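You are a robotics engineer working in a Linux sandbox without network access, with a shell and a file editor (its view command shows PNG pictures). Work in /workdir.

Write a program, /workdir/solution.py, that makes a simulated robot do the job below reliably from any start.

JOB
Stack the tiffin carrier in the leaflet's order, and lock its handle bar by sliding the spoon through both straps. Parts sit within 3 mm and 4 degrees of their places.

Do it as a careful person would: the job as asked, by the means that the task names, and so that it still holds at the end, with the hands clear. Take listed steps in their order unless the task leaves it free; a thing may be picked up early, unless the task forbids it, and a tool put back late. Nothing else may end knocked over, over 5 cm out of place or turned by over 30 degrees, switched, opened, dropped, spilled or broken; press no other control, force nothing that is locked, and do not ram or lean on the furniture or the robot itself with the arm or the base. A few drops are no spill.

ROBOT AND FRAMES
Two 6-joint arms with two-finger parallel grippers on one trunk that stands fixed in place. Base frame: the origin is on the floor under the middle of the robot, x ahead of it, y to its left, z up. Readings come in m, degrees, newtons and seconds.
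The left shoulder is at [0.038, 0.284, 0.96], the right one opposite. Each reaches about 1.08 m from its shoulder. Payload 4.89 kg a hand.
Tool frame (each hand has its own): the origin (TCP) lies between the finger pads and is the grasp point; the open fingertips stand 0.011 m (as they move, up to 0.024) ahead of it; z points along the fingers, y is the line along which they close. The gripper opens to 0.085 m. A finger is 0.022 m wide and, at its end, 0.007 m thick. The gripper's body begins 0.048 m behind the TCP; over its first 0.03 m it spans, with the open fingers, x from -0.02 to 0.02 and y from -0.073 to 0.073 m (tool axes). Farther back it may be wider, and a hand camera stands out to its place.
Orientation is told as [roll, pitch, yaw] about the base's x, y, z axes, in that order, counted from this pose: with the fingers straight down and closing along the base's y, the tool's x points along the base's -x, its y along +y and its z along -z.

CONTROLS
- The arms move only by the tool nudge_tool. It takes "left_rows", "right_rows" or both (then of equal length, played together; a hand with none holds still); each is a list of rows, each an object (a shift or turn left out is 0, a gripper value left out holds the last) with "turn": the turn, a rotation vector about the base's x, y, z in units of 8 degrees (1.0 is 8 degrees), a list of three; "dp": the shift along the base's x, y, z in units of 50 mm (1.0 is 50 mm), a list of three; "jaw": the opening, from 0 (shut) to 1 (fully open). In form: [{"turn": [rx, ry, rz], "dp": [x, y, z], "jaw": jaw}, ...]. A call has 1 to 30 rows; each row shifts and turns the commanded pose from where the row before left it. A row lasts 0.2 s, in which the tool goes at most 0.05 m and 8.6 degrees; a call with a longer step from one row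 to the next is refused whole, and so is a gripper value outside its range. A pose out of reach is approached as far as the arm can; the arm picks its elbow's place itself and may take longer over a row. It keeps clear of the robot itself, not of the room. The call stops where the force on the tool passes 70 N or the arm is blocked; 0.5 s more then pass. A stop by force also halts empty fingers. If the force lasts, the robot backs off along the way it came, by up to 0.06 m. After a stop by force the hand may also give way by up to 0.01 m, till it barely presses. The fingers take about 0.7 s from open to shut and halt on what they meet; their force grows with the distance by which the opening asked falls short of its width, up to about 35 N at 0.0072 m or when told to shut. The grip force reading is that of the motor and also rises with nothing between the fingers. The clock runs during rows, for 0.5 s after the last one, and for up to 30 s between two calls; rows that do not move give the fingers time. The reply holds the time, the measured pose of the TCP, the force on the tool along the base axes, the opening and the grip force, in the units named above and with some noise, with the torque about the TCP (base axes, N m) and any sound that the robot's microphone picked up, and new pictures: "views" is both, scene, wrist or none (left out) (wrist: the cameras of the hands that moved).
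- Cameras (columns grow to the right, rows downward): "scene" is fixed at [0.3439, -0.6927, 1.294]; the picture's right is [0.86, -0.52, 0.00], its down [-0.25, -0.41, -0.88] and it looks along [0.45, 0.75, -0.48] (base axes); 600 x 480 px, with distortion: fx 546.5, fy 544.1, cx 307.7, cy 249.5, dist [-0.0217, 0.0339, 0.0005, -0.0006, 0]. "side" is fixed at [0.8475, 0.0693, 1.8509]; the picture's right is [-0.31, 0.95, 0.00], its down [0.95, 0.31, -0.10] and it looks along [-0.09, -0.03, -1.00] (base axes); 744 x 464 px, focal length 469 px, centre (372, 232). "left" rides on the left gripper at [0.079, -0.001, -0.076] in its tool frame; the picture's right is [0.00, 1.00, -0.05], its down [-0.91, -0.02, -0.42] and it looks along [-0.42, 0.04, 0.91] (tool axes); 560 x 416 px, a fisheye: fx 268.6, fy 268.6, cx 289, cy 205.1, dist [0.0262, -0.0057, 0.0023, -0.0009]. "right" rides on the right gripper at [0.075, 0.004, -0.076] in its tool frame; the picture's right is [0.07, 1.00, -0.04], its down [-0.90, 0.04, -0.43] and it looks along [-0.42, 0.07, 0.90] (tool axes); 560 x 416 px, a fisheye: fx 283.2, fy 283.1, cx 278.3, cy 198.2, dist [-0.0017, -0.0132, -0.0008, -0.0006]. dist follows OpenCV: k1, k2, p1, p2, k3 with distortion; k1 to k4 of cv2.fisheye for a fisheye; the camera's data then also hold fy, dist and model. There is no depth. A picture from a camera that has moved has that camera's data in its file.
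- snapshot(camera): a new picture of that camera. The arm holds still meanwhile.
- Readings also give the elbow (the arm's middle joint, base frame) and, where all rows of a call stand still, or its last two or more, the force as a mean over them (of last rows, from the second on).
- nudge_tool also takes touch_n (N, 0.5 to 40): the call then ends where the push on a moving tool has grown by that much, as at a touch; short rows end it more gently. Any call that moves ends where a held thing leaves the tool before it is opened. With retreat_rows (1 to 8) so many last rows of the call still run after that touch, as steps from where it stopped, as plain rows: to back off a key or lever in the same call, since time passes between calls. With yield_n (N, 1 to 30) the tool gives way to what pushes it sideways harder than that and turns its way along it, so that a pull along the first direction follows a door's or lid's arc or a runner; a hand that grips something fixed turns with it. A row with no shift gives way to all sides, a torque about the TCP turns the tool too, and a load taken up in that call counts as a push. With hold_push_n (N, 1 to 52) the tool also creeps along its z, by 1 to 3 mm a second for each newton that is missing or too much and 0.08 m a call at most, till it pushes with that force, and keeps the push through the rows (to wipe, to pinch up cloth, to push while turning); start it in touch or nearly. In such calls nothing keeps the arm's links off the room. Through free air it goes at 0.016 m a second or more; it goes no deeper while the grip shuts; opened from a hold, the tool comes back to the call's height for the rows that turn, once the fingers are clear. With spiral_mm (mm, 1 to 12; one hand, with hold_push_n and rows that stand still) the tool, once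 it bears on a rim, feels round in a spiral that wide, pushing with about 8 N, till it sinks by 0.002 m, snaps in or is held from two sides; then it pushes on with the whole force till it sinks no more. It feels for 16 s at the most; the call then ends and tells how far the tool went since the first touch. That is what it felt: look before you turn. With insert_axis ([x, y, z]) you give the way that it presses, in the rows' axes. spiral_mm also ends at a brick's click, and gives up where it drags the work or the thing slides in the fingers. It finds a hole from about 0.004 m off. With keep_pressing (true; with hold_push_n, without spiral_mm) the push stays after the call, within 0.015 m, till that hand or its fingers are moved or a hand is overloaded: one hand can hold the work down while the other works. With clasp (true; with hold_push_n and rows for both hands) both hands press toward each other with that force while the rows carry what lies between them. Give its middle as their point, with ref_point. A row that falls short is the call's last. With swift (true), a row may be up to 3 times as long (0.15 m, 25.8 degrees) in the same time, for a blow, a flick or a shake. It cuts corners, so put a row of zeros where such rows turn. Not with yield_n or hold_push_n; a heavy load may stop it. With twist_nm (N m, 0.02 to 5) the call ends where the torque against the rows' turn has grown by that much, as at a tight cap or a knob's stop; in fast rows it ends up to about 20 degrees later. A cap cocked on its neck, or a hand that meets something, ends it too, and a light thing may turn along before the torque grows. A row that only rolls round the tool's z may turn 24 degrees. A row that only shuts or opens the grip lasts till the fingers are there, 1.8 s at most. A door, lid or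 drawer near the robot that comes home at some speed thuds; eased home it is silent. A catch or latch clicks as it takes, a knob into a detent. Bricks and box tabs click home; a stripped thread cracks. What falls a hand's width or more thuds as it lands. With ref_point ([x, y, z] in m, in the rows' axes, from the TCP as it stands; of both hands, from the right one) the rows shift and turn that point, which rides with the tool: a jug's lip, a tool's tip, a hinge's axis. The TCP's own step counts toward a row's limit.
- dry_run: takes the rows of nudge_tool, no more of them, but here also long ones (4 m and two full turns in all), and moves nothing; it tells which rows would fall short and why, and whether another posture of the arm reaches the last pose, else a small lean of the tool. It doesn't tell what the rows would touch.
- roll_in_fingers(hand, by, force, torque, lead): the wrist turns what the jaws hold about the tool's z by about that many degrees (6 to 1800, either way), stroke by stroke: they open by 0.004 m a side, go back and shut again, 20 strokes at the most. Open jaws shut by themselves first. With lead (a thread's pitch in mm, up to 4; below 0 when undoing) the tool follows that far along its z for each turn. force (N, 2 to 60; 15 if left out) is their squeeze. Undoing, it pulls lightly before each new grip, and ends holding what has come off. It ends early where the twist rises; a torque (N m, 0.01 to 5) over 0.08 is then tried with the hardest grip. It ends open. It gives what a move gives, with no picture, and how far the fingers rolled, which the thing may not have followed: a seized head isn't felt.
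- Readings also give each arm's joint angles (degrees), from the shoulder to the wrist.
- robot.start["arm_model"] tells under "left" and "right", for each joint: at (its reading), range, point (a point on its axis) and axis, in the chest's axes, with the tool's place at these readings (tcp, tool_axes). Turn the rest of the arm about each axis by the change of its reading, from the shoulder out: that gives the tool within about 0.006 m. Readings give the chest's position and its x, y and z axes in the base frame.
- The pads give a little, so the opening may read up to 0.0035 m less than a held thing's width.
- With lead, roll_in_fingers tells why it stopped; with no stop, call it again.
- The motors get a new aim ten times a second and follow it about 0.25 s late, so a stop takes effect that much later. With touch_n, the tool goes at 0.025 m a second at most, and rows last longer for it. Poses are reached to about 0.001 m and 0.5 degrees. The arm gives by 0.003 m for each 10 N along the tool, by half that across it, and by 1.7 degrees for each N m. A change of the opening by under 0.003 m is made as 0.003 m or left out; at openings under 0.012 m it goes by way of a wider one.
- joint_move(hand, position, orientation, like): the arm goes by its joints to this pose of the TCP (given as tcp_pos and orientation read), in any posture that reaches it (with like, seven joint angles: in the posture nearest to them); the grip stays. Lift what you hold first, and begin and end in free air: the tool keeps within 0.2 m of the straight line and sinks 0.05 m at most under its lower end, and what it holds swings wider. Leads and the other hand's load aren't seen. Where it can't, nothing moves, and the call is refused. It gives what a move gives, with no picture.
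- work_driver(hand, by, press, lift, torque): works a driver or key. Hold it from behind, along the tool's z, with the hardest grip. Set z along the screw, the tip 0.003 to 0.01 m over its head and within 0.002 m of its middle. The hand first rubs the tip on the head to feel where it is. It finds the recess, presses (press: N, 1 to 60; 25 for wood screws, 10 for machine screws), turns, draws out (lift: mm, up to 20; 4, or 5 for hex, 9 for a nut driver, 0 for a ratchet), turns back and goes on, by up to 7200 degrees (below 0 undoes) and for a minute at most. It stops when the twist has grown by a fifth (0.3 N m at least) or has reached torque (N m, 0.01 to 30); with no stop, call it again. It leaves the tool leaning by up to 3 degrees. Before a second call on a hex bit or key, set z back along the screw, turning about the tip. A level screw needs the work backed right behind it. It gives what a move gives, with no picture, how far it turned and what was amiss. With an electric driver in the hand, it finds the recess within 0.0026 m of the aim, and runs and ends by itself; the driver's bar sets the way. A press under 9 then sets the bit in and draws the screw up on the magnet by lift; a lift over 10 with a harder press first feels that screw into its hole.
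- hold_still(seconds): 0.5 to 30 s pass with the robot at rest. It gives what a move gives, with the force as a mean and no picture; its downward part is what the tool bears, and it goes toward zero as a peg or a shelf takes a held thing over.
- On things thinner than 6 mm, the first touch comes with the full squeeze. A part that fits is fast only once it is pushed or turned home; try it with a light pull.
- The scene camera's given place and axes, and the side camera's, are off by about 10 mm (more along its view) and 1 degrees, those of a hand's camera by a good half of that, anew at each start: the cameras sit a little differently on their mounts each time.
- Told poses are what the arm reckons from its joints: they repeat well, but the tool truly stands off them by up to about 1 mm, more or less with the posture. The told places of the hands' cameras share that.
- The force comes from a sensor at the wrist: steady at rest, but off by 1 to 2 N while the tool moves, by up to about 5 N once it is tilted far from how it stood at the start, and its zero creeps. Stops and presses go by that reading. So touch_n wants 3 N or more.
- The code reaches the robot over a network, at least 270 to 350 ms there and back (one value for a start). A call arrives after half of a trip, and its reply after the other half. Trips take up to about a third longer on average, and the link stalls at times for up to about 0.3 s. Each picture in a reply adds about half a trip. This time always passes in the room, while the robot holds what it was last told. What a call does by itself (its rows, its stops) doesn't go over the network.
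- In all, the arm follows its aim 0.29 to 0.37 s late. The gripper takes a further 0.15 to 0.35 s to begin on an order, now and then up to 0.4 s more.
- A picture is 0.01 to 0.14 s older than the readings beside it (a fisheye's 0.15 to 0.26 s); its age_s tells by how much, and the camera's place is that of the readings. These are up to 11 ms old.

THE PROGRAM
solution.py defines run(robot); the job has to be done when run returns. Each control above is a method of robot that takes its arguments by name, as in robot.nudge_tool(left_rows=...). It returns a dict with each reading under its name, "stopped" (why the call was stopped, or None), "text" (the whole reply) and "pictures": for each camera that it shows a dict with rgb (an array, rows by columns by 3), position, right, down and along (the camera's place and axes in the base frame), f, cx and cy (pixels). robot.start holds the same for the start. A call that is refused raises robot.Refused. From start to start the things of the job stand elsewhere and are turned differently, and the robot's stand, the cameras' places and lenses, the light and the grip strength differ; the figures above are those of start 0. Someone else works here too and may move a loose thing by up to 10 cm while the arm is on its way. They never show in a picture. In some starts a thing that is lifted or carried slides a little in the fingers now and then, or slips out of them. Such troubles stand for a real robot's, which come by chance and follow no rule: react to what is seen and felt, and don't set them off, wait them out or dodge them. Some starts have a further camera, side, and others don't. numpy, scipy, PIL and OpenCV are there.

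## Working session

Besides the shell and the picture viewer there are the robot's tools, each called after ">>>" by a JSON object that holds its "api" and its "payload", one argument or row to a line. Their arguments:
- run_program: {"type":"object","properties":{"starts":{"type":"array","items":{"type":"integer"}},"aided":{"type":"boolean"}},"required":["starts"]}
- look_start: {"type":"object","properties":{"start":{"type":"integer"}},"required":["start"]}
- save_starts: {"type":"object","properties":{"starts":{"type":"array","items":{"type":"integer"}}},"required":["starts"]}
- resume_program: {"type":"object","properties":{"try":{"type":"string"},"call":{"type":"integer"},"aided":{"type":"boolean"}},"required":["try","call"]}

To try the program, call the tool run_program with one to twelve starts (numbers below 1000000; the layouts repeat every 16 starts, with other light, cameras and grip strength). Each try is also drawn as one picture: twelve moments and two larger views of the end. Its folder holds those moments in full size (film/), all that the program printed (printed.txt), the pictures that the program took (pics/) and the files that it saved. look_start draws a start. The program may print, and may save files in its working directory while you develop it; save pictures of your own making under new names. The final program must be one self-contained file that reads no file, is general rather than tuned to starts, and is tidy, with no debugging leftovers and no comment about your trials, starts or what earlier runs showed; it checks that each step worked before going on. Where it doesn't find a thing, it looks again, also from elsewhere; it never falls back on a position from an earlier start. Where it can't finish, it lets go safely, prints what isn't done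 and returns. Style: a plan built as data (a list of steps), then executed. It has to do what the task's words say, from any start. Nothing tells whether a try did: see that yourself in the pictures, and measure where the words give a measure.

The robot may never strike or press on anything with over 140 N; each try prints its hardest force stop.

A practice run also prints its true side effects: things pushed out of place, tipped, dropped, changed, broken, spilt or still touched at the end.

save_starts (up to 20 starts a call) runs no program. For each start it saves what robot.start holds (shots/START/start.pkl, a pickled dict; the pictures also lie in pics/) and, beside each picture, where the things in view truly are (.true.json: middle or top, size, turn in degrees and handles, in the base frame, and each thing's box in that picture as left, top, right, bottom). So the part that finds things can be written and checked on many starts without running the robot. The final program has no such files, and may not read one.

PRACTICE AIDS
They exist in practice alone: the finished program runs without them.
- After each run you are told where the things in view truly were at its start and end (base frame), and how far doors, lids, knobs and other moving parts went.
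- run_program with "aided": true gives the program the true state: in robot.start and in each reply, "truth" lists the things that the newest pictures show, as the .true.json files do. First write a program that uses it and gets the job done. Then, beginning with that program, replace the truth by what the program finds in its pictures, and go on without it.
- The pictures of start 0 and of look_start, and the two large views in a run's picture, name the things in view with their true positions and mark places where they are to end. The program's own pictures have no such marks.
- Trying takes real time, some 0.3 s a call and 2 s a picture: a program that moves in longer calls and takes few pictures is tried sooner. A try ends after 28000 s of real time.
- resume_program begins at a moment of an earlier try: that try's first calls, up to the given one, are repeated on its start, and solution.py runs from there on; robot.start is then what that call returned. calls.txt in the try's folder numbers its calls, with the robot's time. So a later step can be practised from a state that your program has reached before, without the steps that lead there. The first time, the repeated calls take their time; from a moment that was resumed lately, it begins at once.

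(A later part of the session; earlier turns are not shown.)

```bash
cd /workdir && cat src/g_scene.py
```

```text
# ---------------------------------------------------------------- what is known of the scene

WORK_AREA = ((0.83, 0.0), (0.3, 0.72))


class Part:
    def __init__(self, shape, pose, scale):
        self.shape, self.pose, self.scale = shape, pose, scale
        self.label = shape.name
        self.tint = np.zeros(2)

    def solids(self):
        return [Solid(self.pose * Pose(s.pose.p * self.scale, s.pose.R), s.half * self.scale, s.cylinder)
                for s in self.shape.solids]

    def edges(self, view):
        """The edges to look for in a view, in the part's own axes."""
        outline = self.shape.rim
        if self.shape is FRAME:
            outline = outline + strap_edges(self.pose.inverse()(view.eye.p) / self.scale)
        return outline.placed(Pose(), self.scale)

    def unlike(self, other):
        return length(self.pose.p - other.pose.p) + 3 * length(self.tint - other.tint)

    def shown(self, view, farthest=0.55, flattest=0.6):
        """The share of the rim that a view shows, if it is near and steep enough."""
        way = view.eye.p - self.pose.p
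        if length(way) > farthest or way[2] < flattest * length(way):
            return 0.0
        return view.shows(view.project(self.pose(self.shape.rim.points * self.scale))).mean()


def of_shape(parts, shape):
    return [part for part in parts if part.shape is shape]


def tint(log):
    """Hue and saturation of a colour, as a point in the unit disc."""
    point = np.array([log[0] - log[1], (log[0] + log[1]) / 2 - log[2]])
    return point / np.hypot(length(point), 0.45)


def sight_rings(view, z):
    """(pixel, rough place) of the round rims that stand out in one view."""
    chart = Chart((WORK_AREA[0][0], view.eye.p[1]), (WORK_AREA[1][0], 0.42), cell=0.002)
    radii = np.arange(0.042, 0.057, 0.0012)
    eye = view.eye.p
    rings = chart.peaks(chart.edges([view], z), [circle(radius, 0) for radius in radii], 0.88)
    return [(view.project(place + UP * z), eye + (place + UP * z - eye) * DIVIDER.radius / radii[k])
            for _, place, k in rings]


class Scene:
    """The table's height, the parts on it and the cameras' true mounts, as measured so far."""

    def __init__(self, cameras):
        self.cameras = cameras
        self.table, self.scale = None, 1.0
        self.parts = []

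    def calibrate_roughly(self, views, z=0.765):
        """Adjusts the mounts until all views agree on the rims' middles. Returns those rims as parts."""
        sights = [(view, pixel, view.eye.inverse()(place)) for view in views for pixel, place in sight_rings(view, z)]
        spread = np.array([0.006] * 3 + [0.015] * 3)

        def mounts(x):
            return {camera: camera.told_mount.nudged(x[6 * k:6 * k + 6] * spread) for k, camera in enumerate(self.cameras)}

        def misses(x):
            mount, places = mounts(x), middles + 0.02 * x[12:].reshape(-1, 3)
            return np.concatenate([x] + [sights[k][0].project(place, mount[sights[k][0].camera]) - sights[k][1]
                                         for place, group in zip(places, groups) for k in group])

        for reach in (0.06, 0.03):
            rough = np.array([view.eye(local) for view, _, local in sights]).reshape(-1, 3)
            groups = clusters(rough[:, :2], reach)
            if len(groups) < 5:
                raise Trouble("too few round parts are in view")
            middles = np.array([np.median(rough[group], axis=0) for group in groups])
            x = optimize.least_squares(misses, np.zeros(12 + middles.size), loss="soft_l1", max_nfev=15).x
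            for camera, mount in mounts(x).items():
                camera.mount = mount
        places = middles + 0.02 * x[12:].reshape(-1, 3)
        shapes = [TIER if place[2] > places[:, 2].max() - 0.017 else DIVIDER for place in places]
        feet = places - np.outer([shape.rim_z for shape in shapes], UP)
        self.table = float(np.median(feet[:, 2]))
        self.scale = float(np.median([length(place - sights[k][0].eye.p) / length(sights[k][2])
                                      for place, group in zip(places, groups) for k in group]))
        return [Part(shape, Pose(foot), self.scale) for shape, foot in zip(shapes, feet) if abs(foot[2] - self.table) < 0.004]

    def calibrate(self, views, parts):
        """Adjusts the mounts, the table's height, the scale and the round parts' places to the rims' edges."""
        pairs = [(view, self.cameras.index(view.camera), k) for view in views
                 for k, part in enumerate(parts) if part.shown(view) > 0.6]
        sizes = [(2, 6), (2, 2), (2, 3), (2,), (len(parts), 2)]
        spread = ([0.005] * 3 + [0.012] * 3) * 2 + [0.4] * 4 + [0.0007] * 6 + [0.01, 0.03] + [0.005] * 2 * len(parts)

        def unpack(x):
            return [piece.reshape(size) for piece, size in zip(np.split(x, np.cumsum([np.prod(s) for s in sizes])), sizes)]

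        def scene(x):
            changes, swells, offsets, (rise, growth), shifts = unpack(x)
            mounts = [camera.mount.nudged(change) for camera, change in zip(self.cameras, changes)]
            feet = [np.append(part.pose.p[:2] + shift, self.table + rise) for part, shift in zip(parts, shifts)]
            return [(view, parts[k].shape.rim.placed(Pose(feet[k] + offsets[c]), self.scale + growth), mounts[c],
                     swells[c, int(parts[k].shape is TIER)] + view.camera.swell[int(parts[k].shape is TIER)])
                    for view, c, k in pairs]

        fit = Fit(scene, spread, reach=4)
        if fit.support < 0.5:
            raise Trouble("the cameras' pictures do not agree")
        changes, swells, _, (rise, growth), shifts = unpack(fit.x)
        for camera, change, swell in zip(self.cameras, changes, swells):
            camera.mount, camera.swell = camera.mount.nudged(change), camera.swell + swell
        self.table, self.scale = self.table + rise, self.scale + growth
        for part, shift in zip(parts, shifts):
            part.pose, part.scale = Pose([*(part.pose.p[:2] + shift), self.table], part.pose.R), self.scale
        return fit

    def hidden(self, eye, points):
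        return np.any([np.zeros(len(points), bool)] + [solid.hides(eye, points) for part in self.parts
                                                       for solid in part.solids()], axis=0)

    def likeness(self, part, views):
        """What speaks for or against a part, apart from its rim. Also notes its colour or its straps' turn."""
        views = [view for view in views if part.shown(view) > 0.4]

        def marked(marks):
            return agreement(views, [marks.placed(part.pose, part.scale)] * len(views))

        def straps(yaw):
            part.pose = Pose(part.pose.p, about_z(yaw))
            return agreement(views, [part.edges(view).placed(part.pose) for view in views])

        if not views:
            return -1.0
        if part.shape is FRAME:
            return straps(max(range(0, 180, 2), key=straps)) - 0.5
        if part.shape is TIER:
            food = part.pose(np.vstack([circle(radius, 0.027).points for radius in (0.006, 0.013, 0.02)]))
            colours = [sample(view.log, view.project(food)[None])[0, view.shows(view.project(food))] for view in views]
            part.tint = tint(np.median(np.vstack(colours + [np.zeros(3)]), axis=0))
            return 0.1
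        rival = {LID: DIVIDER, DIVIDER: LID}.get(part.shape)
        if rival:
            return 0.5 * (marked(part.shape.marks) - marked(rival.marks)) - 0.25
        return 0.0 if part.shape.marks is None else marked(part.shape.marks) - 0.4

    def candidates(self, shape, views, lifts=None):
        """(score, part) wherever the views seem to show this shape on the table, or at these heights above it."""
        chart = Chart(*WORK_AREA)
        yaws = np.arange(0, shape.period, 3) if shape in (BAR, SPOON) else [0]
        rim = shape.rim.placed(Pose(), self.scale).widened(0.002 if shape is TIER else 0.0007)
        rims = [rim.placed(Pose(R=about_z(yaw))) for yaw in yaws]
        found = []
        for lift in lifts or shape.lifts:
            edges = chart.edges(views, self.table + lift + shape.rim_z * self.scale)
            for score, place, k in chart.peaks(edges, rims, 0.45)[:NEEDED[shape] + 8]:
                part = Part(shape, Pose(place + UP * (self.table + lift), about_z(yaws[k])), self.scale)
                found.append((score + self.likeness(part, views), part))
        return sorted([item for item in found if item[0] > 0.66], key=lambda item: -item[0])

    def take_stock(self, views, kept=()):
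        """Finds all parts anew, but for those that are kept. Parts known before get their new poses."""
        found = list(kept)
        pool = [item for shape in NEEDED for item in self.candidates(shape, views)]
        for _, part in sorted(pool, key=lambda item: -item[0]):
            free = all(length(flat(part.pose.p - other.pose.p)) > 0.05 for other in found)
            if free and len(of_shape(found, part.shape)) < NEEDED[part.shape]:
                found.append(part)
        missing = [shape.name for shape in NEEDED if len(of_shape(found, shape)) < NEEDED[shape]]
        if missing:
            raise Trouble("not found: " + ", ".join(missing))
        self.parts = self.parts or found
        for shape in NEEDED:
            old, new = (of_shape([part for part in parts if part not in kept], shape) for parts in (self.parts, found))
            for part, again in zip(old, min(itertools.permutations(new), key=lambda row: sum(map(Part.unlike, old, row)))):
                part.pose = again.pose

    def all(self, shape):
        return of_shape(self.parts, shape)

    def match(self, parts, views, spread, pivot=None, tries=10):
        """Fits one common motion of the parts to the views. Returns it, and how well the edges then fit.

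        spread: how far off they may be, in mm along and in degrees about the pivot's axes.
        """
        pivot = pivot or Pose(parts[0].pose(UP * parts[0].shape.rim_z))
        spread = np.append(np.divide(spread[:3], 1000), np.radians(spread[3:]))
        outlines = [(view, part.edges(view).placed(part.pose), view.camera.swell[int(part.shape is TIER)])
                    for view in views for part in parts]
        outlines = [(view, outline[~self.hidden(view.eye.p, outline.points)], swell) for view, outline, swell in outlines]
        outlines = [item for item in outlines if len(item[1].points)]
        if not outlines:
            return Pose(), 0.0

        def motion(x):
            return pivot * Pose().nudged(x) * pivot.inverse()

        def scene(x):
            moved = motion(x)
            return [(view, outline.placed(moved), None, swell) for view, outline, swell in outlines]

        starts = np.random.default_rng(0).normal(size=(tries, 6)) * spread * np.linspace(0, 1.5, tries)[:, None]
        fit = max((Fit(scene, spread, 5.0, start) for start in starts),
                  key=lambda fit: fit.support - 0.01 * np.sum((fit.x / np.maximum(spread, 1e-9)) ** 2))
        return motion(fit.x), fit.support
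```

```bash
cd /workdir && cat src/j_job.py
```

```text
# ---------------------------------------------------------------- handling

SURVEY = ((0.60, 0.36, 1.14, 0, 0), (0.78, 0.52, 1.12, -80, 0), (0.74, 0.30, 1.12, 0, -22),
          (0.77, 0.18, 1.12, -80, 0), (0.76, 0.14, 1.12, 70, 0), (0.70, 0.12, 1.10, 0, 30))


class Hands:
    """Looking, taking, carrying and setting down."""

    def __init__(self, robot):
        self.arms = [Arm(robot, hand) for hand in HANDS]
        self.scene = Scene([arm.camera for arm in self.arms])
        self.planner = None

    def other(self, arm):
        return self.arms[self.arms.index(arm) - 1]

    def nearest(self, part):
        return min(self.arms, key=lambda arm: length(part.pose.p - arm.base))

    def travel(self, arm, goal, gap=FULL_GAP):
        if arm.load:
            arm.follow(self.planner.route(arm, goal, arm.gap), step=0.025, degrees=6)
        elif self.planner:
            arm.follow(self.planner.route(arm, goal, gap), gap=gap)
        else:
            arm.move(goal, gap=gap)

    def park(self, *arms):
        for arm in arms:
            if length(arm.aim.p - arm.rest.p) > 0.01:
                self.travel(arm, arm.rest)

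    def look_from(self, arm, poses, gap=FULL_GAP):
        """A view from the first of these tool poses that has room."""
        distances = self.planner.gauge(arm, gap)
        for pose in poses:
            if distances(arm.through(pose)).min() > 0.012:
                self.travel(arm, pose, gap)
                return arm.look()
        raise Trouble(f"the {arm.hand} arm has no room to look")

    def overview(self, round_):
        """Views of the whole table, in each round from other places. SURVEY: the camera's x, y, z, yaw and lean."""
        self.park(*self.arms)
        shift = ((0, 0, 0), (-0.03, 0.06, 0), (-0.05, -0.04, 0.02))[round_ % 3]
        views = []
        for arm in self.arms:
            for *place, yaw, lean in SURVEY:
                axes = tool_axes(yaw * arm.side, lean)
                arm.move(Pose(np.add(place, shift) * [1, arm.side, 1] - axes @ arm.camera.mount.p, axes))
                views.append(arm.look())
            self.park(arm)
        return views

    def close_views(self, arm):
        """Views of round parts from near by, with the hand turned one way and the other."""
        views = []
        for shapes, yaws in (((TIER, DIVIDER), (70, 40, 10)), ((DIVIDER, TIER), (-90, -60, -30))):
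            parts = [part for shape in shapes for part in self.scene.all(shape) if part.pose.p[1] * arm.side > -0.2]
            views.append(self.look_from(arm, [
                Pose(part.pose(UP * (part.shape.height + rise)) - heading(yaw * arm.side) * 0.03, tool_axes(yaw * arm.side))
                for rise in (0.07, 0.12, 0.22) for yaw in yaws for part in parts] + [arm.rest]))
        self.park(arm)
        return views

    def locate(self, part, view):
        """Measures a resting part again."""
        spread = (4, 4, 0.4 * (part.shape is SPOON), 0, 0, 3 * bool(part.shape.period))
        motion, support = self.scene.match([part], [view], spread)
        if support < 0.4:
            raise Trouble(f"the {part.label} is not where it was")
        part.pose = motion * part.pose

    def check_hold(self, arm, view):
        """Measures how the load lies in the fingers. From the other hand, only what the pads leave free."""
        part, own = arm.load, view.camera is arm.camera
        spread = (3, own, 3, own * (0.2 if part.shape.period else 1.5), 3, own * 0.2)
        tips = arm.pose * Pose(UP * (tip_reach(arm.gap) - 0.005))
        motion, support = self.scene.match([part], [view], spread, tips, tries=24)
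        if support < 0.35:
            raise Trouble(f"the {part.label} does not lie in the fingers as it should")
        part.pose = motion * part.pose
        arm.hold = arm.pose.inverse() * part.pose

    def take(self, part, arm, grip, spin):
        """Grips a part where it lies."""
        self.park(self.other(arm))
        part.pose = part.pose * spin
        self.travel(arm, self.planner.hover(part, grip), grip.ready)
        self.locate(part, arm.look())
        arm.move(self.planner.hover(part, grip), step=0.01)
        arm.grip = grip
        if arm.lower((part.pose * grip.tool).raised(grip.stretch), grip.feel, force=3.5) > 0.004:
            raise Trouble(f"the fingers met something above the {part.label}")
        if grip.feel or abs(grip.stretch) > 0.001:
            arm.move(arm.aim.raised(0.0003 - grip.stretch), gap=grip.width)
        arm.open_to(grip.tight)
        if abs(arm.gap - grip.width) > min(0.004, 0.6 * grip.width):
            raise Trouble(f"the fingers missed the {part.label}")
        arm.load, arm.hold = part, grip.tool.inverse()

    def lift(self, arm):
        arm.move(arm.aim.raised(max(self.scene.table + 0.06 - arm.load.pose.p[2], 0.02)), step=0.01)

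    def let_go(self, arm):
        """Undoes the grip and draws the fingers out upward."""
        grip, arm.grip, arm.load = arm.grip, None, None
        if grip.stretch > 0:
            arm.move(arm.aim.raised(grip.stretch), gap=grip.ready)
        arm.open_to(grip.ready)
        arm.move(arm.aim.at_height(max(arm.aim.p[2] + 0.042, self.scene.table + 0.09)), step=0.012)

    def set_down(self, arm, pose):
        """Takes the load to a pose on the table, skimming it if the lane is free."""
        part = arm.load
        if part.pose.p[2] < self.scene.table + 0.005 and self.planner.lane_is_free(part, pose.p):
            arm.move(arm.aim.raised(0.005), step=0.003)
            arm.move((pose * arm.hold.inverse()).raised(0.005), step=0.015, degrees=5)
        else:
            self.lift(arm)
            self.travel(arm, (pose * arm.hold.inverse()).raised(0.06))
        arm.lower(pose * arm.hold.inverse(), 0.004)
        self.let_go(arm)
        part.pose = pose

    def relocate(self, part, poses):
        """Takes a part to the first of these poses that can be reached."""
        for pose in poses:
            choice = self.planner.choose(part, dict.fromkeys(self.arms, [pose.raised(0.06), pose]))
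            if choice:
                arm, grip, taking, putting = choice
                self.take(part, arm, grip, taking)
                self.set_down(arm, pose * putting)
                return self.locate(part, arm.look())
        raise Trouble(f"the {part.label} is out of reach")

    def free_poses(self, part, arm, away_from):
        """Poses for a part on free places within an arm's easy reach, the handiest first."""
        places = self.planner.places([arm], 0.1)
        places = places[~self.planner.crowding(part, places).any(0) & (np.linalg.norm(places - away_from, axis=1) > 0.13)]
        near = sorted(places, key=lambda place: length(place - part.pose.p))[:60:4]
        near.sort(key=lambda place: not self.planner.lane_is_free(part, place))
        return [Pose(place, about_z(part.pose.yaw)).raised(part.shape.lifts[-1]) for place in near]

    def set_aside(self, part, away_from):
        self.relocate(part, self.free_poses(part, self.nearest(part), away_from))

    def empty_hands(self):
        """Sets down what the hands hold, and takes them out from between things."""
        for arm in self.arms:
            if arm.load:
                distances = self.planner.gauge(arm, arm.gap, ignore=[arm.load])
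                for pose in self.free_poses(arm.load, arm, self.scene.all(FRAME)[0].pose.p):
                    ease, spin = self.planner.best_spin(arm, distances, arm.load.shape, arm.hold.inverse(),
                                                        [pose.raised(0.06), pose])
                    if ease > 0:
                        self.park(self.other(arm))
                        self.set_down(arm, pose * spin)
                        break
                else:
                    raise Trouble(f"there is no free place for the {arm.load.label}")
            elif arm.grip:
                self.let_go(arm)


# ---------------------------------------------------------------- the job's steps

SEAT_SEARCH = (0.0, 0.0, 0.0013, -0.0013, 0.0023, -0.0023)
SLOT_SEARCH = (0.0, 0.002, -0.002, 0.0038, -0.0038)
SPOON_GATE, SPOON_PASSES = 0.17, ((0.144, 0.132), (0.045, 0.033))


class Job(Hands):
    def __init__(self, robot):
        super().__init__(robot)
        self.views, self.rounds = [], itertools.count()
        self.tiers, self.pile, self.current = [], [], None

    @property
    def frame(self):
        return self.scene.all(FRAME)[0]

    @property
    def spoon(self):
        return self.scene.all(SPOON)[0]

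    def survey(self):
        """Calibrates the cameras, finds the parts and reads the leaflet."""
        self.views += self.overview(next(self.rounds))
        scene = self.scene
        scene.calibrate(self.views, scene.calibrate_roughly(self.views))
        scene.take_stock(self.views)
        leaflet = Leaflet(self.views, scene.table)
        self.tiers = leaflet.order(self.views, scene)
        self.planner = Planner(self.arms, scene, leaflet)
        close = [view for arm in self.arms for view in self.close_views(arm)]
        scene.calibrate(self.views + close, scene.all(TIER) + scene.all(DIVIDER))

    def free_spoon(self):
        """Lays the spoon aside if it rests on another part."""
        spoon = self.scene.all(SPOON)[0]
        if self.planner.crowding(spoon, spoon.pose.p[None], 0.0).any():
            self.set_aside(spoon, self.frame.pose.p)

    def stand_frame(self):
        """Stands the frame where both arms can work above it, a strap toward each."""
        frame, planner = self.frame, self.planner
        places = planner.places(self.arms, 0.26)
        distance = np.linalg.norm(places - frame.pose.p, axis=1)
        if distance.min() > 0.008 or abs(wrap(frame.pose.yaw - 90, 180)) > 10:
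            crowding = planner.crowding(frame, places)
            cost = (crowding.sum(0) + 0.1 * planner.crowding(frame, places, 0.03).sum(0) + distance
                    + 0.3 * np.array([not planner.lane_is_free(frame, place) for place in places]))
            best = cost.argmin()
            for part in itertools.compress(self.scene.parts, crowding[:, best]):
                self.set_aside(part, places[best])
            self.relocate(frame, [Pose(places[best], about_z(90))])
        self.pile = [frame]
        self.follow_pile(self.view_pile(self.nearest(frame)))

    def shift_pile(self, motion):
        for part in self.pile:
            part.pose = motion * part.pose

    def seat(self, part):
        """Where a part belongs that comes next on the pile."""
        if part.shape is SPOON:
            return self.spoon_pose(self.spoon_arm(), SPOON_HOME)
        return self.frame.pose.raised(self.scene.scale * sum(ABOVE_LAST[each.shape] for each in [*self.pile[1:], part]))

    def is_at_pile(self, part):
        return length(flat(part.pose.p - self.frame.pose.p)) < 0.07 and part.pose.p[2] > self.pile[-1].pose.p[2]

    def view_pile(self, arm):
        self.park(self.other(arm))
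        top = self.frame.pose.p + UP * (STRAP_TOP * self.scene.scale + 0.06)
        return self.look_from(arm, [Pose(top - heading(0) * back, tool_axes(0, lean))
                                    for back, lean in ((0.025, 0), (0.05, 0), (0.08, 10), (0.11, 20), (0.16, 30))])

    def follow_pile(self, view):
        """Measures where the frame stands."""
        motion, support = self.scene.match([self.frame], [view], (2.5, 2.5, 0, 0, 0, 1))
        if support < 0.42:
            raise Trouble("the frame is not where it was")
        self.shift_pile(motion)

    def way_in(self, part):
        """Poses of a part outside the straps, above its seat and in it."""
        seat = self.seat(part)
        front = 0.085 * min(seat.R[:, 1], -seat.R[:, 1], key=lambda way: way[0])
        over_straps = self.frame.pose.raised(STRAP_TOP * self.scene.scale + 0.01)
        if part.shape is TIER:
            above = seat.at_height(max(seat.p[2] + 0.02, self.scene.table + 0.06))
            return [above.shifted(front), above, seat]
        if part.shape is BAR:
            return [over_straps.shifted(front), over_straps, seat]
        return [over_straps, seat.raised(0.014), seat]

    def fetch(self, part, ways):
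        """Grips a part so that it can follow ways[arm]; if need be it is first brought nearer."""
        ignore = self.pile[1:][-1:]
        choice = self.planner.choose(part, ways, ignore)
        if not choice and not self.is_at_pile(part):
            self.set_aside(part, self.frame.pose.p)
            choice = self.planner.choose(part, ways, ignore)
        if not choice:
            raise Trouble(f"no grip brings the {part.label} to its place")
        arm, grip, taking, putting = choice
        self.take(part, arm, grip, taking)
        return arm, putting

    def insert(self, arm, spin):
        """Leads the load into its seat. If it meets something, it goes back, is measured again and comes a little aside."""
        part, aside = arm.load, 0.0

        def tool(stage):
            return self.way_in(part)[stage] * Pose([aside, 0, 0]) * spin * arm.hold.inverse()

        def pressed_home():
            for force in SEATING_FORCES[part.shape]:
                height = arm.lower(tool(2), 0.004 + force / 1500, force, creep=0.024 if part.shape is BAR else 0.004)
                if not 0.0025 < height < 0.006:
                    break
            return height < 0.003

        self.travel(arm, tool(0))
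        for aside in SEAT_SEARCH:
            view = arm.look()
            self.check_hold(arm, view)
            self.follow_pile(view)
            arm.settle(tool(0))
            if not arm.move(tool(1), step=0.005, touch=3.5):
                if part.shape is not BAR:
                    self.check_hold(arm, arm.look())
                arm.settle(tool(1))
                if pressed_home():
                    return
                arm.move(tool(1), step=0.005)
            arm.move(tool(0), step=0.01)
        raise Trouble(f"the {part.label} does not go into its seat")

    def is_seated(self, part, arm):
        """Measures a part that lies on the pile."""
        view = self.view_pile(arm)
        self.follow_pile(view)
        seat = part.pose = self.seat(part)
        motion, support = self.scene.match([part], [view], (2, 2, 1.5, 1.5, 1.5, bool(part.shape.period)), tries=24)
        part.pose = motion * seat
        off = part.pose.p - seat.p
        if support < 0.4 or off[2] < -0.003:
            raise Trouble(f"the {part.label} is not in its seat")
        return length(flat(off)) < 0.0026 and off[2] < 0.0025 and part.pose.angle_to(seat) < 3.2

    def stack(self, shape):
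        """Puts the next part of this shape on the pile."""
        loose = self.tiers if shape is TIER else sorted(
            self.scene.all(shape), key=lambda part: length(flat(part.pose.p - self.frame.pose.p)))
        part = self.current = next(part for part in loose if part not in self.pile)
        arm, tries = self.nearest(self.frame), itertools.count()
        while not (self.is_at_pile(part) and self.is_seated(part, arm)):
            if next(tries) == 3:
                raise Trouble(f"the {part.label} does not sit straight")
            arm, spin = self.fetch(part, dict.fromkeys(self.arms, self.way_in(part)))
            self.lift(arm)
            self.check_hold(arm, arm.look())
            self.insert(arm, spin)
            self.let_go(arm)
            part.pose = self.seat(part)
        part.pose = Pose(part.pose.p, about_z(part.pose.yaw)).at_height(self.seat(part).p[2])
        self.pile.append(part)

    def spoon_arm(self):
        """The arm on the side of the spoon's bowl."""
        return self.arms[int(self.spoon.pose.R[1, 0] < 0)]

    def spoon_pose(self, arm, out, rises=(0.0, 0.0)):
        """The spoon in line with both slots, its bowl toward an arm and its middle that far from the frame's.

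        rises: how far above its middle it passes the near slot and the far one.
        """
        frame = self.frame.pose
        if frame.R[1, 0] * arm.side < 0:
            frame = frame * Pose(R=about_z(180))
        slope = turn([0, (rises[1] - rises[0]) / (2 * STRAP_X), 0])
        return frame * Pose(UP * (SLOT_Z * self.scene.scale + np.mean(rises)), slope) * Pose([out * self.scene.scale, 0, 0])

    def measure_spoon(self):
        """Looks from above how far the middle of the spoon, which lies in the straps, is from the frame's."""
        spoon, arm = self.spoon, self.spoon_arm()
        view = self.view_pile(arm)
        self.follow_pile(view)
        middle = self.spoon_pose(arm, 0.0).raised(-SPOON_PLAY)
        spoon.pose = middle * Pose([0.03, 0, 0])
        motion, support = self.scene.match([spoon], [view], (15, 1, 0, 0, 0, 0.5), middle, tries=40)
        if support < 0.55:
            raise Trouble("the spoon does not lie in the straps")
        spoon.pose = motion * spoon.pose
        return middle.inverse()(spoon.pose.p)[0] / spoon.scale

    def watch(self, helper):
        """A view from the front, set to the height of the lid and the bar, and whether these have stayed in place."""
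        view = helper.look()
        motion, support = self.scene.match(self.pile[-2:], [view], (4, 0, 1, 0, 0, 0), self.frame.pose, tries=16)
        if support < 0.3:
            raise Trouble("the carrier is not where it was")
        self.shift_pile(Pose(flat(motion.p)))
        view.tool = view.tool.raised(-motion.p[2])
        return view, length(flat(motion.p)) < 0.0025

    def slide_spoon(self, arm):
        """Slides the held spoon in while the other hand watches. A tip that pushes the carrier tries another height."""
        helper, rises = self.other(arm), np.zeros(2)

        def tool(out):
            return self.spoon_pose(arm, out, rises) * arm.hold.inverse()

        def passes(before, after):
            arm.move(tool(before), step=0.004, touch=5.0)
            self.watch(helper)
            arm.settle(tool(before))
            touched = arm.move(tool(after), step=0.002, touch=5.0)
            if self.watch(helper)[1] and not touched:
                return True
            arm.move(arm.aim.shifted(tool(before).p - tool(after).p), step=0.001)
            self.watch(helper)
            return False

        for _ in range(2):
            self.check_hold(arm, self.watch(helper)[0])
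            arm.settle(tool(SPOON_GATE))
        for slot, stops in enumerate(SPOON_PASSES):
            for rise in rises[slot] + SLOT_SEARCH:
                rises[slot:] = rise
                if passes(*stops):
                    break
            else:
                raise Trouble("the spoon does not find the slot")

    def thread_spoon(self):
        """Takes the spoon and leaves it with its tip through both slots."""
        spoon = self.current = self.spoon
        inside, through = self.is_at_pile(spoon), SPOON_PASSES[-1][-1]
        if inside and self.measure_spoon() < through + 0.0035:
            return
        arm = self.spoon_arm() if inside else self.nearest(spoon)
        helper = self.other(arm)
        self.follow_pile(self.view_pile(arm))
        gate, target = self.spoon_pose(arm, SPOON_GATE), self.spoon_pose(arm, through)
        self.fetch(spoon, {arm: [gate, target.shifted(target.R[:, 0] * 0.005)]})
        if inside:
            arm.move(gate * arm.hold.inverse(), step=0.004)
        else:
            self.lift(arm)
            self.travel(arm, gate * arm.hold.inverse())
        yaw = target.yaw - 80 * arm.side
        axes = tool_axes(yaw, 33)
        self.travel(helper, Pose(target.p - 0.22 * heading(yaw) + 0.155 * UP - axes @ helper.camera.mount.p, axes), 0.0)
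        try:
            self.slide_spoon(arm)
        except Trouble:
            if arm.load:
                arm.move(arm.aim.shifted(flat(gate.p - spoon.pose.p)), step=0.003)
            raise
        self.let_go(arm)
        if self.measure_spoon() > through + 0.0035:
            raise Trouble("the spoon's tip is not through the far strap")

    def push_spoon_home(self):
        """Pushes on the spoon's end with shut fingers until it lies as the leaflet shows."""
        if not self.is_at_pile(self.spoon):
            self.thread_spoon()
        arm, tries = self.spoon_arm(), itertools.count()
        while abs(off := self.measure_spoon() - SPOON_HOME) > 0.0013:
            if next(tries) == 4:
                raise Trouble("the spoon does not come to its place")
            end = np.sign(off) * (SPOON_END * self.spoon.scale + 0.011)
            start, finish = (self.spoon_pose(arm, SPOON_HOME + out) * Pose([end, 0, tip_reach(0) - 0.01], tool_axes(180))
                             for out in (off + np.sign(off) * 0.006, 0))
            self.travel(arm, start.raised(0.04), 0.0)
            if arm.lower(start, 0.0) < 0.003:
                arm.settle(start)
                arm.move(finish, step=0.002, touch=3.5)
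                arm.move(start, step=0.01)
            arm.move(start.raised(0.05), step=0.01)

    def withdraw(self):
        self.park(*self.arms)

    def find_pile(self, views):
        """Looks for the pile's top part, and takes the place at which the frame's straps show best."""
        scene, top = self.scene, self.pile[-1]
        tops = [top] + [part for _, part in scene.candidates(top.shape, views, [top.pose.p[2] - scene.table])]
        frames = [Part(FRAME, part.pose.at_height(scene.table), scene.scale) for part in tops]
        found = max(frames, key=lambda frame: scene.likeness(frame, views)).pose
        turned = about_z(wrap(found.yaw - self.frame.pose.yaw, 180))
        self.shift_pile(Pose(found.p, turned) * Pose(-self.frame.pose.p))

    def recover(self):
        """Empties the hands and looks where everything is now. The part in work may have stayed on the pile."""
        if not self.planner:
            return
        self.empty_hands()
        views = self.overview(next(self.rounds))
        if self.pile:
            self.find_pile(views)
        try:
            self.scene.take_stock(views, self.pile)
        except Trouble:
            if not self.current:
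                raise
            self.scene.take_stock(views, self.pile + [self.current])
            self.current.pose = self.seat(self.current)
        else:
            if len(self.pile) == 1:
                self.stand_frame()


PLAN = [
    ("find the parts and read the leaflet", Job.survey),
    ("clear the spoon off the other parts", Job.free_spoon),
    ("stand the frame within reach", Job.stand_frame),
    ("stack the first tier", Job.stack, TIER),
    ("stack the first divider plate", Job.stack, DIVIDER),
    ("stack the second tier", Job.stack, TIER),
    ("stack the second divider plate", Job.stack, DIVIDER),
    ("stack the third tier", Job.stack, TIER),
    ("stack the third divider plate", Job.stack, DIVIDER),
    ("stack the fourth tier", Job.stack, TIER),
    ("put on the lid", Job.stack, LID),
    ("put the handle bar over the straps", Job.stack, BAR),
    ("slide the spoon through both straps", Job.thread_spoon),
    ("push the spoon home", Job.push_spoon_home),
    ("take the hands clear", Job.withdraw),
]
ATTEMPTS = 5


def run(robot):
    job = Job(robot)

    def works(name, action, *arguments):
        try:
            action(job, *arguments)
            return True
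        except (Trouble, robot.Refused) as trouble:
            print(f"Could not {name}: {trouble}.")
            return False

    for number, step in enumerate(PLAN):
        if not any((attempt == 0 or works("look everything over again", Job.recover)) and works(*step)
                   for attempt in range(ATTEMPTS)):
            works("empty the hands", Job.empty_hands)
            works(*PLAN[-1])
            print("Not done: " + "; ".join(name for name, *_ in PLAN[number:]) + ".")
            return
    print("The tiffin carrier is stacked and locked.")
```

```bash
cd /workdir && cat src/h_leaflet.py src/i_planner.py && cat dev/ed.py dev/trace.py dev/tr.py dev/load.py dev/L dev/k.sh dev/st.py
```

```text
# ---------------------------------------------------------------- the leaflet

class Leaflet:
    """The leaning sheet behind the parts. Its own axes: x along the lower edge, y up the sheet."""

    HALF_WIDTH, HEIGHT, SLOPE = 0.2105, 0.302, 60.4
    FOOD_IN_PANELS = ((-0.081, 0.2135), (0.080, 0.223), (-0.162, 0.144), (0.0, 0.1505))

    def __init__(self, views, table):
        chart = Chart((1.05, 0.0), (0.25, 0.6), cell=0.003)
        z = table + 0.004
        edge = polygon([(-self.HALF_WIDTH, 0), (self.HALF_WIDTH, 0)], 0)
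        beyond = joined([polygon([(x + 0.04, 0), (x, 0)], 0) for x in (-self.HALF_WIDTH - 0.04, self.HALF_WIDTH)])
        tries = list(itertools.product(np.arange(-130, -50, 1.5), np.arange(0.9, 1.11, 0.03)))
        found = chart.peaks(chart.edges(views, z), [(edge + beyond).placed(Pose(R=about_z(yaw)), scale)
                                                    for yaw, scale in tries], 0.4, apart=0.15)
        fits = [self.fitted(views, Pose(place + UP * z, about_z(tries[k][0])), tries[k][1]) for _, place, k in found[:3]]
        support, self.pose, self.scale = max(fits, key=lambda fit: fit[0], default=(0, None, None))
        if support < 0.5:
            raise Trouble("the leaflet is not in view")

    def fitted(self, views, stand, scale):
        """Finds the sheet's side edges, then fits its whole border."""
        def sheet(x):
            return stand * Pose([x[0], x[1], 0], about_z(x[2]) @ turn([np.radians(self.SLOPE + x[3]), 0, 0]))

        def paper_ends(x, side):
            strip = np.linspace([x, 0.01, 0], [x, 0.1, 0], 20) + side * np.array([[[-0.002, 0, 0]], [[0.002, 0, 0]]])
            pixels = [(view, view.project(sheet(np.zeros(4))(strip))) for view in views]
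            return sum(-np.diff(sample(view.log, uv)[..., 2], axis=0)[0] @ view.shows(uv).all(0) for view, uv in pixels)

        left, right = (max(side * self.HALF_WIDTH * scale + np.arange(-0.05, 0.05, 0.002), key=lambda x: paper_ends(x, side))
                       for side in (-1, 1))
        stand, scale = stand * Pose([(left + right) / 2, 0, 0]), (right - left) / 2 / self.HALF_WIDTH
        border = rectangle(self.HALF_WIDTH, self.HEIGHT / 2, 0)[::3].placed(Pose([0, self.HEIGHT / 2, 0])).unsided()
        fit = Fit(lambda x: [(view, border.placed(sheet(x), scale + x[4]), None, 0) for view in views],
                  [0.002, 0.003, 1.0, 2.0, 0.01], reach=5)
        return fit.support, sheet(fit.x), scale + fit.x[4]

    def solid(self):
        return Solid(self.pose * Pose([0, self.HEIGHT / 2 * self.scale, -0.03]),
                     [self.HALF_WIDTH * self.scale, self.HEIGHT / 2 * self.scale, 0.03])

    def order(self, views, scene):
        """The tiers from the lowest up, by the colour of the food in the panels that add one."""
        drawn = []
        for x, y in self.FOOD_IN_PANELS:
            food = box_points(np.linspace(-0.006, 0.006, 5), (-0.001, 0.001), [0]) + [x, y, 0]
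            points = self.pose(np.array([food, food + [0.027, -0.008, 0]]) * self.scale)
            colours = [np.median(sample(view.log, view.project(points)), axis=1) for view in views
                       if view.shows(view.project(points)).all() and length(view.eye.p - points[0, 0]) < 0.65
                       and not scene.hidden(view.eye.p, points.reshape(-1, 3)).any()]
            if not colours:
                raise Trouble("a panel of the leaflet is not in view")
            drawn.append(np.median([tint(food - paper) for food, paper in colours], axis=0))

        def mismatch(tiers):
            return sum(length(tier.tint - colour) for tier, colour in zip(tiers, drawn))

        best, second = sorted(itertools.permutations(scene.all(TIER)), key=mismatch)[:2]
        if mismatch(second) - mismatch(best) < 0.25:
            raise Trouble("the leaflet's colours are unclear")
        return list(best)


# ---------------------------------------------------------------- finding ways

class Planner:
    """Chooses grips, paths and free places so that the arms and their loads touch nothing."""

    MARGIN = 0.015

    def __init__(self, arms, scene, leaflet):
        self.arms, self.scene, self.leaflet = arms, scene, leaflet.solid()
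        self.low_things = Solid(Pose([0.95, 0, scene.table]), [0.5, 1.0, TIER.height * scene.scale])
        self.spoon_rest = scene.all(SPOON)[0].pose.p
        self.ground = cv2.convexHull(np.float32([part.pose.p[:2] for part in scene.parts]))
        self.random = np.random.default_rng(0)

    def inland(self, place):
        """How far a place lies inside the area where the parts were found, which is surely table."""
        return cv2.pointPolygonTest(self.ground, (float(place[0]), float(place[1])), True)

    def gauge(self, arm, gap, load=None, hold=None, ignore=(), now=False):
        """A function that gives, along a path, the distances to all obstacles and last the reach to spare.

        now: for travel at this moment, with the other arm where it is and not where it rests.
        """
        balls = gripper_balls(gap)
        if load:
            skin = np.vstack([solid.skin() for solid in Part(load.shape, hold, load.scale).solids()])
            balls = np.vstack([balls, np.column_stack([skin, np.zeros(len(skin))])])
        solids = [solid for part in self.scene.parts if part is not load and part not in ignore for solid in part.solids()]
        solids += [self.leaflet, self.low_things] if now else [self.leaflet]
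        other = self.arms[self.arms.index(arm) - 1]
        stand = other.aim if now else other.rest
        (neighbour,), sizes, _ = other.body(stand.p[None], stand.R[None], gripper_balls(other.gap))

        def distances(path):
            centres, radii, spare = arm.body(*arm.trace(path, 0.015, 6), balls)
            columns = [(solid.distance(centres) - radii).min(1) for solid in solids]
            apart = (cdist(centres.reshape(-1, 3), neighbour) - sizes).min(1).reshape(len(spare), -1)
            return np.column_stack(columns + [(apart - radii).min(1) - 0.02, spare])

        return distances

    def route(self, arm, goal, gap):
        """A short, low path above the things on the table. Near its ends it may be as tight as they are."""
        distances = self.gauge(arm, gap, arm.load, arm.hold, now=True)
        ends = np.array(arm.through(arm.aim, goal))
        at_ends = np.array([distances([end])[0] for end in ends]) - 0.0015
        wanted = np.append(np.full(at_ends.shape[1] - 1, self.MARGIN), 0.0)

        def free(*path):
            away = cdist(arm.trace(path, 0.015, 6)[0][:, :2], ends[:, :2])
            return (distances(path) >= np.minimum(wanted, (at_ends + 0.15 * away[..., None]).min(1))).all()

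        def over_table(node):
            return not arm.load or self.inland(Pose(*(x[0] for x in arm.trace([node], 1, 1)))(arm.hold.p)) > -0.02

        if free(*ends):
            return list(ends)
        for count in (100, 400):
            share = np.clip(self.random.uniform(-0.5, 1.5, (count, 6)), 0, 1)
            spread = self.random.uniform([-0.15, -0.2, 0, 0, 0, 0], [0.08, 0.2, 0.2, 0, 0, 0], (count, 6))
            spread[::2, 2] = 0
            above = [end + [0, 0, rise, 0, 0, 0] for end in ends for rise in (0.03, 0.06, 0.1, 0.15, 0.2)]
            nodes = above + list(ends[0] + share * (ends[1] - ends[0]) + spread)
            nodes = np.array([*ends, *(node for node in nodes if (count > 100 or over_table(node)) and free(node))])
            scaled = nodes * [1, 1, 1, 0.2, 0.2, 0.1]
            height = np.add.outer(nodes[:, 2], nodes[:, 2]) / 2 - nodes[:, 2].min()
            cost = cdist(scaled, scaled) * (1 + 4 * height * bool(arm.load)) + 0.05
            for _ in range(4 * count):
                onward = csgraph.dijkstra(cost, indices=1, return_predecessors=True)[1]
                path = [0]
                while path[-1] not in (1, -9999):
                    path.append(onward[path[-1]])
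                if path[-1] != 1:
                    break
                blocked = [(a, b) for a, b in zip(path, path[1:]) if not free(nodes[a], nodes[b])]
                if not blocked:
                    return list(nodes[np.repeat(path, 2)[1:-1]])
                for a, b in blocked:
                    cost[a, b] = cost[b, a] = 0
        raise Trouble(f"the {arm.hand} arm has no free way")

    @staticmethod
    def ease(arm, distances, poses):
        """A score for a run of tool poses: room, reach and a relaxed wrist. Below 0 it can't be done."""
        path = arm.through(*poses)
        least = distances(path).min(0)
        if least.min() < 0.0005:
            return -1.0
        twist = abs(np.degrees(path[-1][5]) - bearing(poses[-1].p - arm.base))
        return 1 + 10 * min(least[:-1].min(), 0.03) + 5 * min(least[-1], 0.02) - (twist / 360) ** 2

    def best_spin(self, arm, distances, shape, tool, way):
        """Of the turns that leave a shape unchanged, the one with which a tool follows its way best: (ease, turn)."""
        spins = [Pose(R=about_z(yaw)) for yaw in range(0, 360, shape.period or 15)]
        return max(((self.ease(arm, distances, [pose * spin * tool for pose in way]), spin) for spin in spins),
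                   key=lambda option: option[0])

    def choose(self, part, ways, ignore=()):
        """The arm, the grip and the turns for taking a part and for leading it along ways[arm], or None."""
        options = []
        for lean in (0, 8, 16, 24, 34):
            for arm, grip in itertools.product(ways, grips(part, lean)):
                distances = self.gauge(arm, max(grip.ready, grip.width), ignore=[part, *ignore])
                rise = self.hover(part, grip).p[2] - (part.pose * grip.tool).p[2]
                take, taking = self.best_spin(arm, distances, part.shape, grip.tool, [part.pose.raised(rise), part.pose])
                if take > 0:
                    put, putting = self.best_spin(arm, distances, part.shape, grip.tool, ways[arm])
                    if put > 0:
                        options.append((take + put - 0.015 * lean + 0.3 * arm.side * part.pose.p[1],
                                        (arm, grip, taking, putting)))
        return max(options, key=lambda option: option[0], default=(0, None))[1]

    def hover(self, part, grip):
        """The tool's pose above a part, clear of it and of its neighbours."""
        tool = part.pose * grip.tool
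        clear = max(part.pose.p[2] + part.shape.height * part.scale, self.scene.table + TIER.height * part.scale)
        return tool.at_height(clear + 0.022 + tip_reach(grip.ready))

    def crowding(self, part, places, margin=0.014):
        """For each of the scene's parts and each place: would this part come too near to it there?"""
        rim = np.vstack([part.shape.rim.points[::4], np.zeros(3)]) * part.scale @ part.pose.R.T
        points = (places[:, None] + rim) * [1, 1, 0]
        return np.array([np.min([solid.distance(points + solid.pose.p * UP) for solid in other.solids()], axis=(0, 2))
                         < (margin if other is not part else -1) for other in self.scene.parts])

    def lane_is_free(self, part, place):
        return not self.crowding(part, np.linspace(part.pose.p, place, 16)[1:], 0.005).any()

    def places(self, arms, height):
        """Places on the table, away from the spoon's rest, over which these arms can stand upright at that height."""
        grid = box_points(np.arange(0.6, 1.0, 0.01), np.arange(-0.6, 0.6, 0.01), [self.scene.table])
        for arm in arms:
            axes = np.broadcast_to(tool_axes(-45 * arm.side), (len(grid), 3, 3))
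            grid = grid[arm.body(grid + UP * height, axes, np.zeros((0, 4)))[2] > 0.012]
        return np.array([place for place in grid if self.inland(place) > 0 and length(place - self.spoon_rest) > 0.14])
def sub(f,a,b):
    f='/workdir/'+(f if '/' in f else __import__('glob').glob('/workdir/src/'+f+'_*')[0][9:])
    s=open(f).read(); assert s.count(a)==1,(f,a,s.count(a)); open(f,'w').write(s.replace(a,b))
def cut(f,a,b,new):
    f=__import__('glob').glob('/workdir/src/'+f+'_*')[0]
    s=open(f).read(); assert s.count(a)==1,(f,a,s.count(a)); i=s.index(a); j=s.index(b,i+1) if b else len(s); open(f,'w').write(s[:i]+new+s[j:])


# ================= development tracing (never part of the final file)
import pickle, sys, time, traceback
_run = run
def run(robot):
    F = open('log.txt', 'w'); D = dict(pics=[], fits=[], start=dict(robot.start)); now = [0]
    def say(*a): print('%5.0f' % now[0], *a, file=F, flush=True)
    def mm(v, k=1000): return '[' + ' '.join('%.1f' % (x * k) for x in v) + ']'
    def caller(n=2): return sys._getframe(n).f_code.co_name
    def true_of(part, truth):
        k = part.shape.name.split()[-1]
        c = part.pose(UP * (part.shape.height * part.scale / 2 if part.shape is not SPOON else -0.002))
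        ts = [t for t in truth or [] if t['name'].split()[-1] == k]
        if not ts: return 'no truth'
        t = min(ts, key=lambda t: length(c - t['centre']))
        return 'err %s yaw %.1f tilt %.1f/%s' % (mm(c - t['centre']), wrap(part.pose.yaw - t['yaw'], part.shape.period) if part.shape.period else 0, part.pose.tilt, t['tilt'])
    def look(self):
        r = self.robot.snapshot(camera=self.hand); p = r['pictures'][self.hand]
        v = View(p, self.camera, self.gap); v.truth = r.get('truth'); v.n = len(D['pics'])
        D['pics'].append((caller(), self.hand, self.gap, dict(p, rgb=cv2.imencode('.png', p['rgb'])[1]), v.truth))
        return v
    Arm.look = look
    _match = Scene.match
    def match(self, parts, views, spread, pivot=None, **k):
        m, s = _match(self, parts, views, spread, pivot, **k)
        p = parts[0]; q = Part(p.shape, m * p.pose, p.scale)
        D['fits'].append(dict(who=caller(), parts=[self.parts.index(p) if p in self.parts else -1 for p in parts], views=[v.n for v in views], tools=[(v.tool.p, v.tool.R) for v in views], spread=spread, pivot=pivot and (pivot.p, pivot.R), k=k,
                              state=[(p.shape.name, p.pose.p, p.pose.R) for p in self.parts], motion=(m.p, m.R), support=s))
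        D['cal'] = dict(table=self.table, scale=self.scale, cams=[(c.mount.p, c.mount.R, c.swell) for c in self.cameras])
        say('  fit%d' % (len(D['fits']) - 1), caller(), p.shape.name.split()[-1], [v.n for v in views], 'sup %.2f' % s, 'moved', mm(q.pose.p - p.pose.p), mm(turn_vector(m.R), 57.3), true_of(q, sum([v.truth or [] for v in views], [])))
        return m, s
    Scene.match = match
    _play = Arm.play
    def play(self, rows, **o):
        try: return _play(self, rows, **o)
        finally:
            r = self.reading; now[0] = r['time']
            extra = [l for l in r['text'].split('\n') if 'sound' in l or 'heard' in l]
            if extra or r['stopped'] and 'as much as was asked' not in r['stopped']: say('  STOP', self.hand, r['stopped'], extra, r[self.hand + '_wrist_force'])
    Arm.play = play
    def traced(cls, name, after):
        f = getattr(cls, name)
        def g(self, *a, **k):
            if after is None: say(name, *[getattr(x, 'name', None) or getattr(x, 'label', None) or getattr(x, 'hand', None) or ('lean%d' % x.lean if isinstance(x, Grip) else '') for x in a])
            try: r = f(self, *a, **k)
            except Trouble as e:
                if after is None: say('  TROUBLE', name, e)
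                raise
            if after and after(self, r, *a): say('  ' + name, after(self, r, *a))
            return r
        setattr(cls, name, g); return f, g
    traced(Arm, 'settle', lambda s, r, g, *a: length(s.pose.p - g.p) > 0.0005 and mm(s.pose.p - g.p))
    traced(Arm, 'lower', lambda s, r, g, *a: '%s %s F %s' % (bool(s.reading['stopped']), mm(s.pose.p - g.p), s.reading[s.hand + '_wrist_force']))
    traced(Arm, 'move', lambda s, r, *a: D.setdefault('moves', []).append((caller(3), s.hand, now[0], a[-1].p, s.pose.p)) or r and caller(3) != 'lower' and 'TOUCH ' + mm(s.pose.p - a[-1].p))
    traced(Arm, 'open_to', lambda s, r, g: g == 0 and '%.1f' % (s.gap * 1000))
    traced(Job, 'is_seated', lambda s, r, p, *a: '%s %s' % (r, mm(p.pose.p - s.seat(p).p)))
    traced(Job, 'measure_spoon', lambda s, r: '%.1f' % (r * 1000))
    traced(Job, 'watch', lambda s, r, h: '%s F %s spoon %s' % (r[1], s.other(h).reading[s.other(h).hand + '_wrist_force'], true_of(s.spoon, r[0].truth)))
    for n in ('take', 'relocate', 'let_go', 'overview'): traced(Hands, n, None)
    swap = dict(traced(Job, n, None) for n in {s[1].__name__ for s in PLAN} | {'recover'})
    PLAN[:] = [(s[0], swap[s[1]], *s[2:]) for s in PLAN]
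    try: _run(robot)
    except Exception: traceback.print_exc(file=F); print(traceback.format_exc()[-300:])
    finally:
        D['end'] = robot.snapshot(camera='scene').get('truth'); say('cpu %.0f' % time.process_time())
        pickle.dump(D, open('trace.pkl', 'wb')); F.close()
from load import *
class Trace:
    def __init__(s,run):
        s.D=D=pickle.load(open(glob.glob(f'/workdir/runs/{run}/trace.pkl')[0],'rb'))
        s.A={h:Arm(Fake(D['start']),h) for h in HANDS}
        s.S=Scene([s.A[h].camera for h in HANDS])
        if 'cal' in D:
            s.S.table,s.S.scale=D['cal']['table'],D['cal']['scale']
            for c,(p,R,w) in zip(s.S.cameras,D['cal']['cams']): c.mount,c.swell=Pose(p,R),w
        s.fits=D['fits']
    def view(s,i):
        who,h,g,p,t=s.D['pics'][i]; v=View(dict(p,rgb=cv2.imdecode(p['rgb'],1)),s.A[h].camera,g); v.truth=t; v.who=who; v.hand=h; return v
    def fit(s,i,after=False):
        f=s.fits[i]; sh={k.name:k for k in NEEDED}
        s.S.parts=[Part(sh[n],Pose(p,R),s.S.scale) for n,p,R in f['state']]
        V=[s.view(k) for k in f['views']]
        for v,t in zip(V,f['tools']): v.tool=Pose(*t)
        P=[s.S.parts[k] for k in f['parts']]
        if after:
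            for p in P: p.pose=Pose(*f['motion'])*p.pose
        return P,V,f
def terr(part,truth):
    k=part.shape.name.split()[-1]
    c=part.pose(UP*(part.shape.height*part.scale/2 if part.shape is not SPOON else -0.002))
    ts=[t for t in truth if t['name'].split()[-1]==k]
    if not ts: return np.full(4,np.nan)
    t=min(ts,key=lambda t:length(c-t['centre']))
    return np.append((c-t['centre'])*1000,wrap(part.pose.yaw-t['yaw'],part.shape.period) if part.shape.period else 0)
if __name__=='__main__':
    # tr.py run 'pics' cols scale | tr.py run f 'fits' cols size
    T=Trace(sys.argv[1])
    if sys.argv[2]=='f':
        ims=[]
        for i in eval(sys.argv[3]):
            P,V,f=T.fit(i,True)
            for v in V:
                pts=[p.edges(v).placed(p.pose).points for p in P]; pts=[q[~T.S.hidden(v.eye.p,q)] for q in pts]
                ims.append(draw(v,pts,zoom=int(sys.argv[5]),pad=25))
        n=int(sys.argv[5])+1; mont([cv2.copyMakeBorder(i,0,n-i.shape[0],0,n-i.shape[1],0) for i in ims],int(sys.argv[4]),'/workdir/dev/m1.png',1.0)
    else: mont([np.ascontiguousarray(T.view(i).rgb[::-1,::-1,::-1].astype(np.uint8)) for i in eval(sys.argv[2])],int(sys.argv[3]),'/workdir/dev/m1.png',float(sys.argv[4]))
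import pickle,glob,sys
sys.path.insert(0,'/workdir/dev')
from mont import mont
for f in sorted(glob.glob('/workdir/src/*.py')): exec(compile(open(f).read(),f,'exec'))
def start_cams(s):
    d=pickle.load(open(f'/workdir/shots/{s}/start.pkl','rb'))
    return {h:Camera(d['pictures'][h],Pose(d[h+'_tcp_pos'],Rotation.from_euler('xyz',d[h+'_orientation'],degrees=True).as_matrix()@FINGERS_DOWN)) for h in HANDS}
def draw(view,curves,box=None,zoom=3,pad=12,flip=True):
    uvs=[view.project(np.asarray(c)) if np.asarray(c).shape[-1]==3 else np.asarray(c) for c in curves]
    if box is None:
        a=np.vstack(uvs); box=[max(0,int(a[:,0].min())-pad),max(0,int(a[:,1].min())-pad),min(560,int(a[:,0].max())+pad),min(416,int(a[:,1].max())+pad)]
    im=view.rgb[box[1]:box[3],box[0]:box[2],::-1].astype(np.uint8)
    if zoom>20: zoom=zoom/max(im.shape[:2])
    im=cv2.resize(im,None,fx=zoom,fy=zoom,interpolation=cv2.INTER_CUBIC)
    cols=[(0,255,0),(255,0,255),(255,255,0),(0,0,255),(0,255,255),(255,0,0)]
    for k,uv in enumerate(uvs):
        for q in uv: cv2.circle(im,(int(round(((q[0]-box[0]+.5)*zoom-.5)*8)),int(round(((q[1]-box[1]+.5)*zoom-.5)*8))),7,cols[k%6],-1,cv2.LINE_AA,3)
    return np.ascontiguousarray(im[::-1,::-1]) if flip else im
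np.set_printoptions(precision=3,suppress=True,linewidth=170)
class Fake:
    def __init__(s,start): s.start=start
    def snapshot(s,camera): return s.start
def data(n):
    d=pickle.load(open(sorted(glob.glob(f'/workdir/runs/*_start{n}/data.pkl'))[0],'rb'))
    A={h:Arm(Fake(d['start']),h) for h in HANDS}
    V=[View(p,A[h].camera,g) for t,h,g,p in d['log']]
    for v,l in zip(V,d['log']): v.tag,v.hand=l[:2]
    for t in d['truth']: t['kind']=t['name'].split()[-1]
    return A,V,d['truth']
def calibrated(n):
    A,V,T=data(n)
    S=Scene([A[h].camera for h in HANDS])
    parts=S.calibrate_roughly(V[:12]); S.calibrate(V[:12],parts)
    return A,V,T,S
#!/bin/bash
# L run t0 t1
awk -v a=$2 -v b=$3 '$1>=a && $1<=b' /workdir/runs/$1/log.txt | sed -E 's/yaw 0.0 //; s/\[-?0.0 -?0.0 -?0.0\] //g; s/tilt 0.0\/0$//; s/ +/ /g; s/check_//; s/moved //; s/ F \[.*//' | grep -v -E "TROUBLE (take|relocate)" | cut -c1-170
cd /workdir/dev; export OMP_NUM_THREADS=1 OPENBLAS_NUM_THREADS=1; (timeout 570 python kin.py 'range(0,8)' $1 > /tmp/k1 2>&1 &  timeout 570 python kin.py 'range(8,16)' $1 > /tmp/k2 2>&1; wait); cut -c1-250 /tmp/k1 /tmp/k2
import re,glob,sys,collections,numpy as np
np.set_printoptions(precision=1,suppress=True,linewidth=170)
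S=collections.defaultdict(list)
for pat in sys.argv[1:]:
  for f in glob.glob(f'/workdir/runs/{pat}*/log.txt'):
    hand='?';k=0
    for l in open(f):
        m=re.search(r' take .* (left|right)',l)
        if m: hand=m.group(1);k=0
        m=re.search(r'fit\d+ (\w+) (\w+) .*sup ([\d.]+) .*err \[(.*?)\] yaw (\S+) tilt ([\d.]+)/(\d+)',l)
        if m:
            e=[float(x) for x in m.group(4).split()]
            who=m.group(1)
            if who=='check_hold': who+=str(min(k,2));k+=1
            if max(map(abs,e))<12: S[who,m.group(2)].append(e+[float(m.group(5)),float(m.group(6))-float(m.group(7)),float(m.group(3))*10])
for k in sorted(S):
    a=np.array(S[k]); print('%-14s %-6s %3d'%(*k,len(a)),'mean',a.mean(0),'sd',a.std(0)[:5],'max',np.abs(a[:,:3]).max(0),'minsup %.2f'%(a[:,5].min()/10))
```

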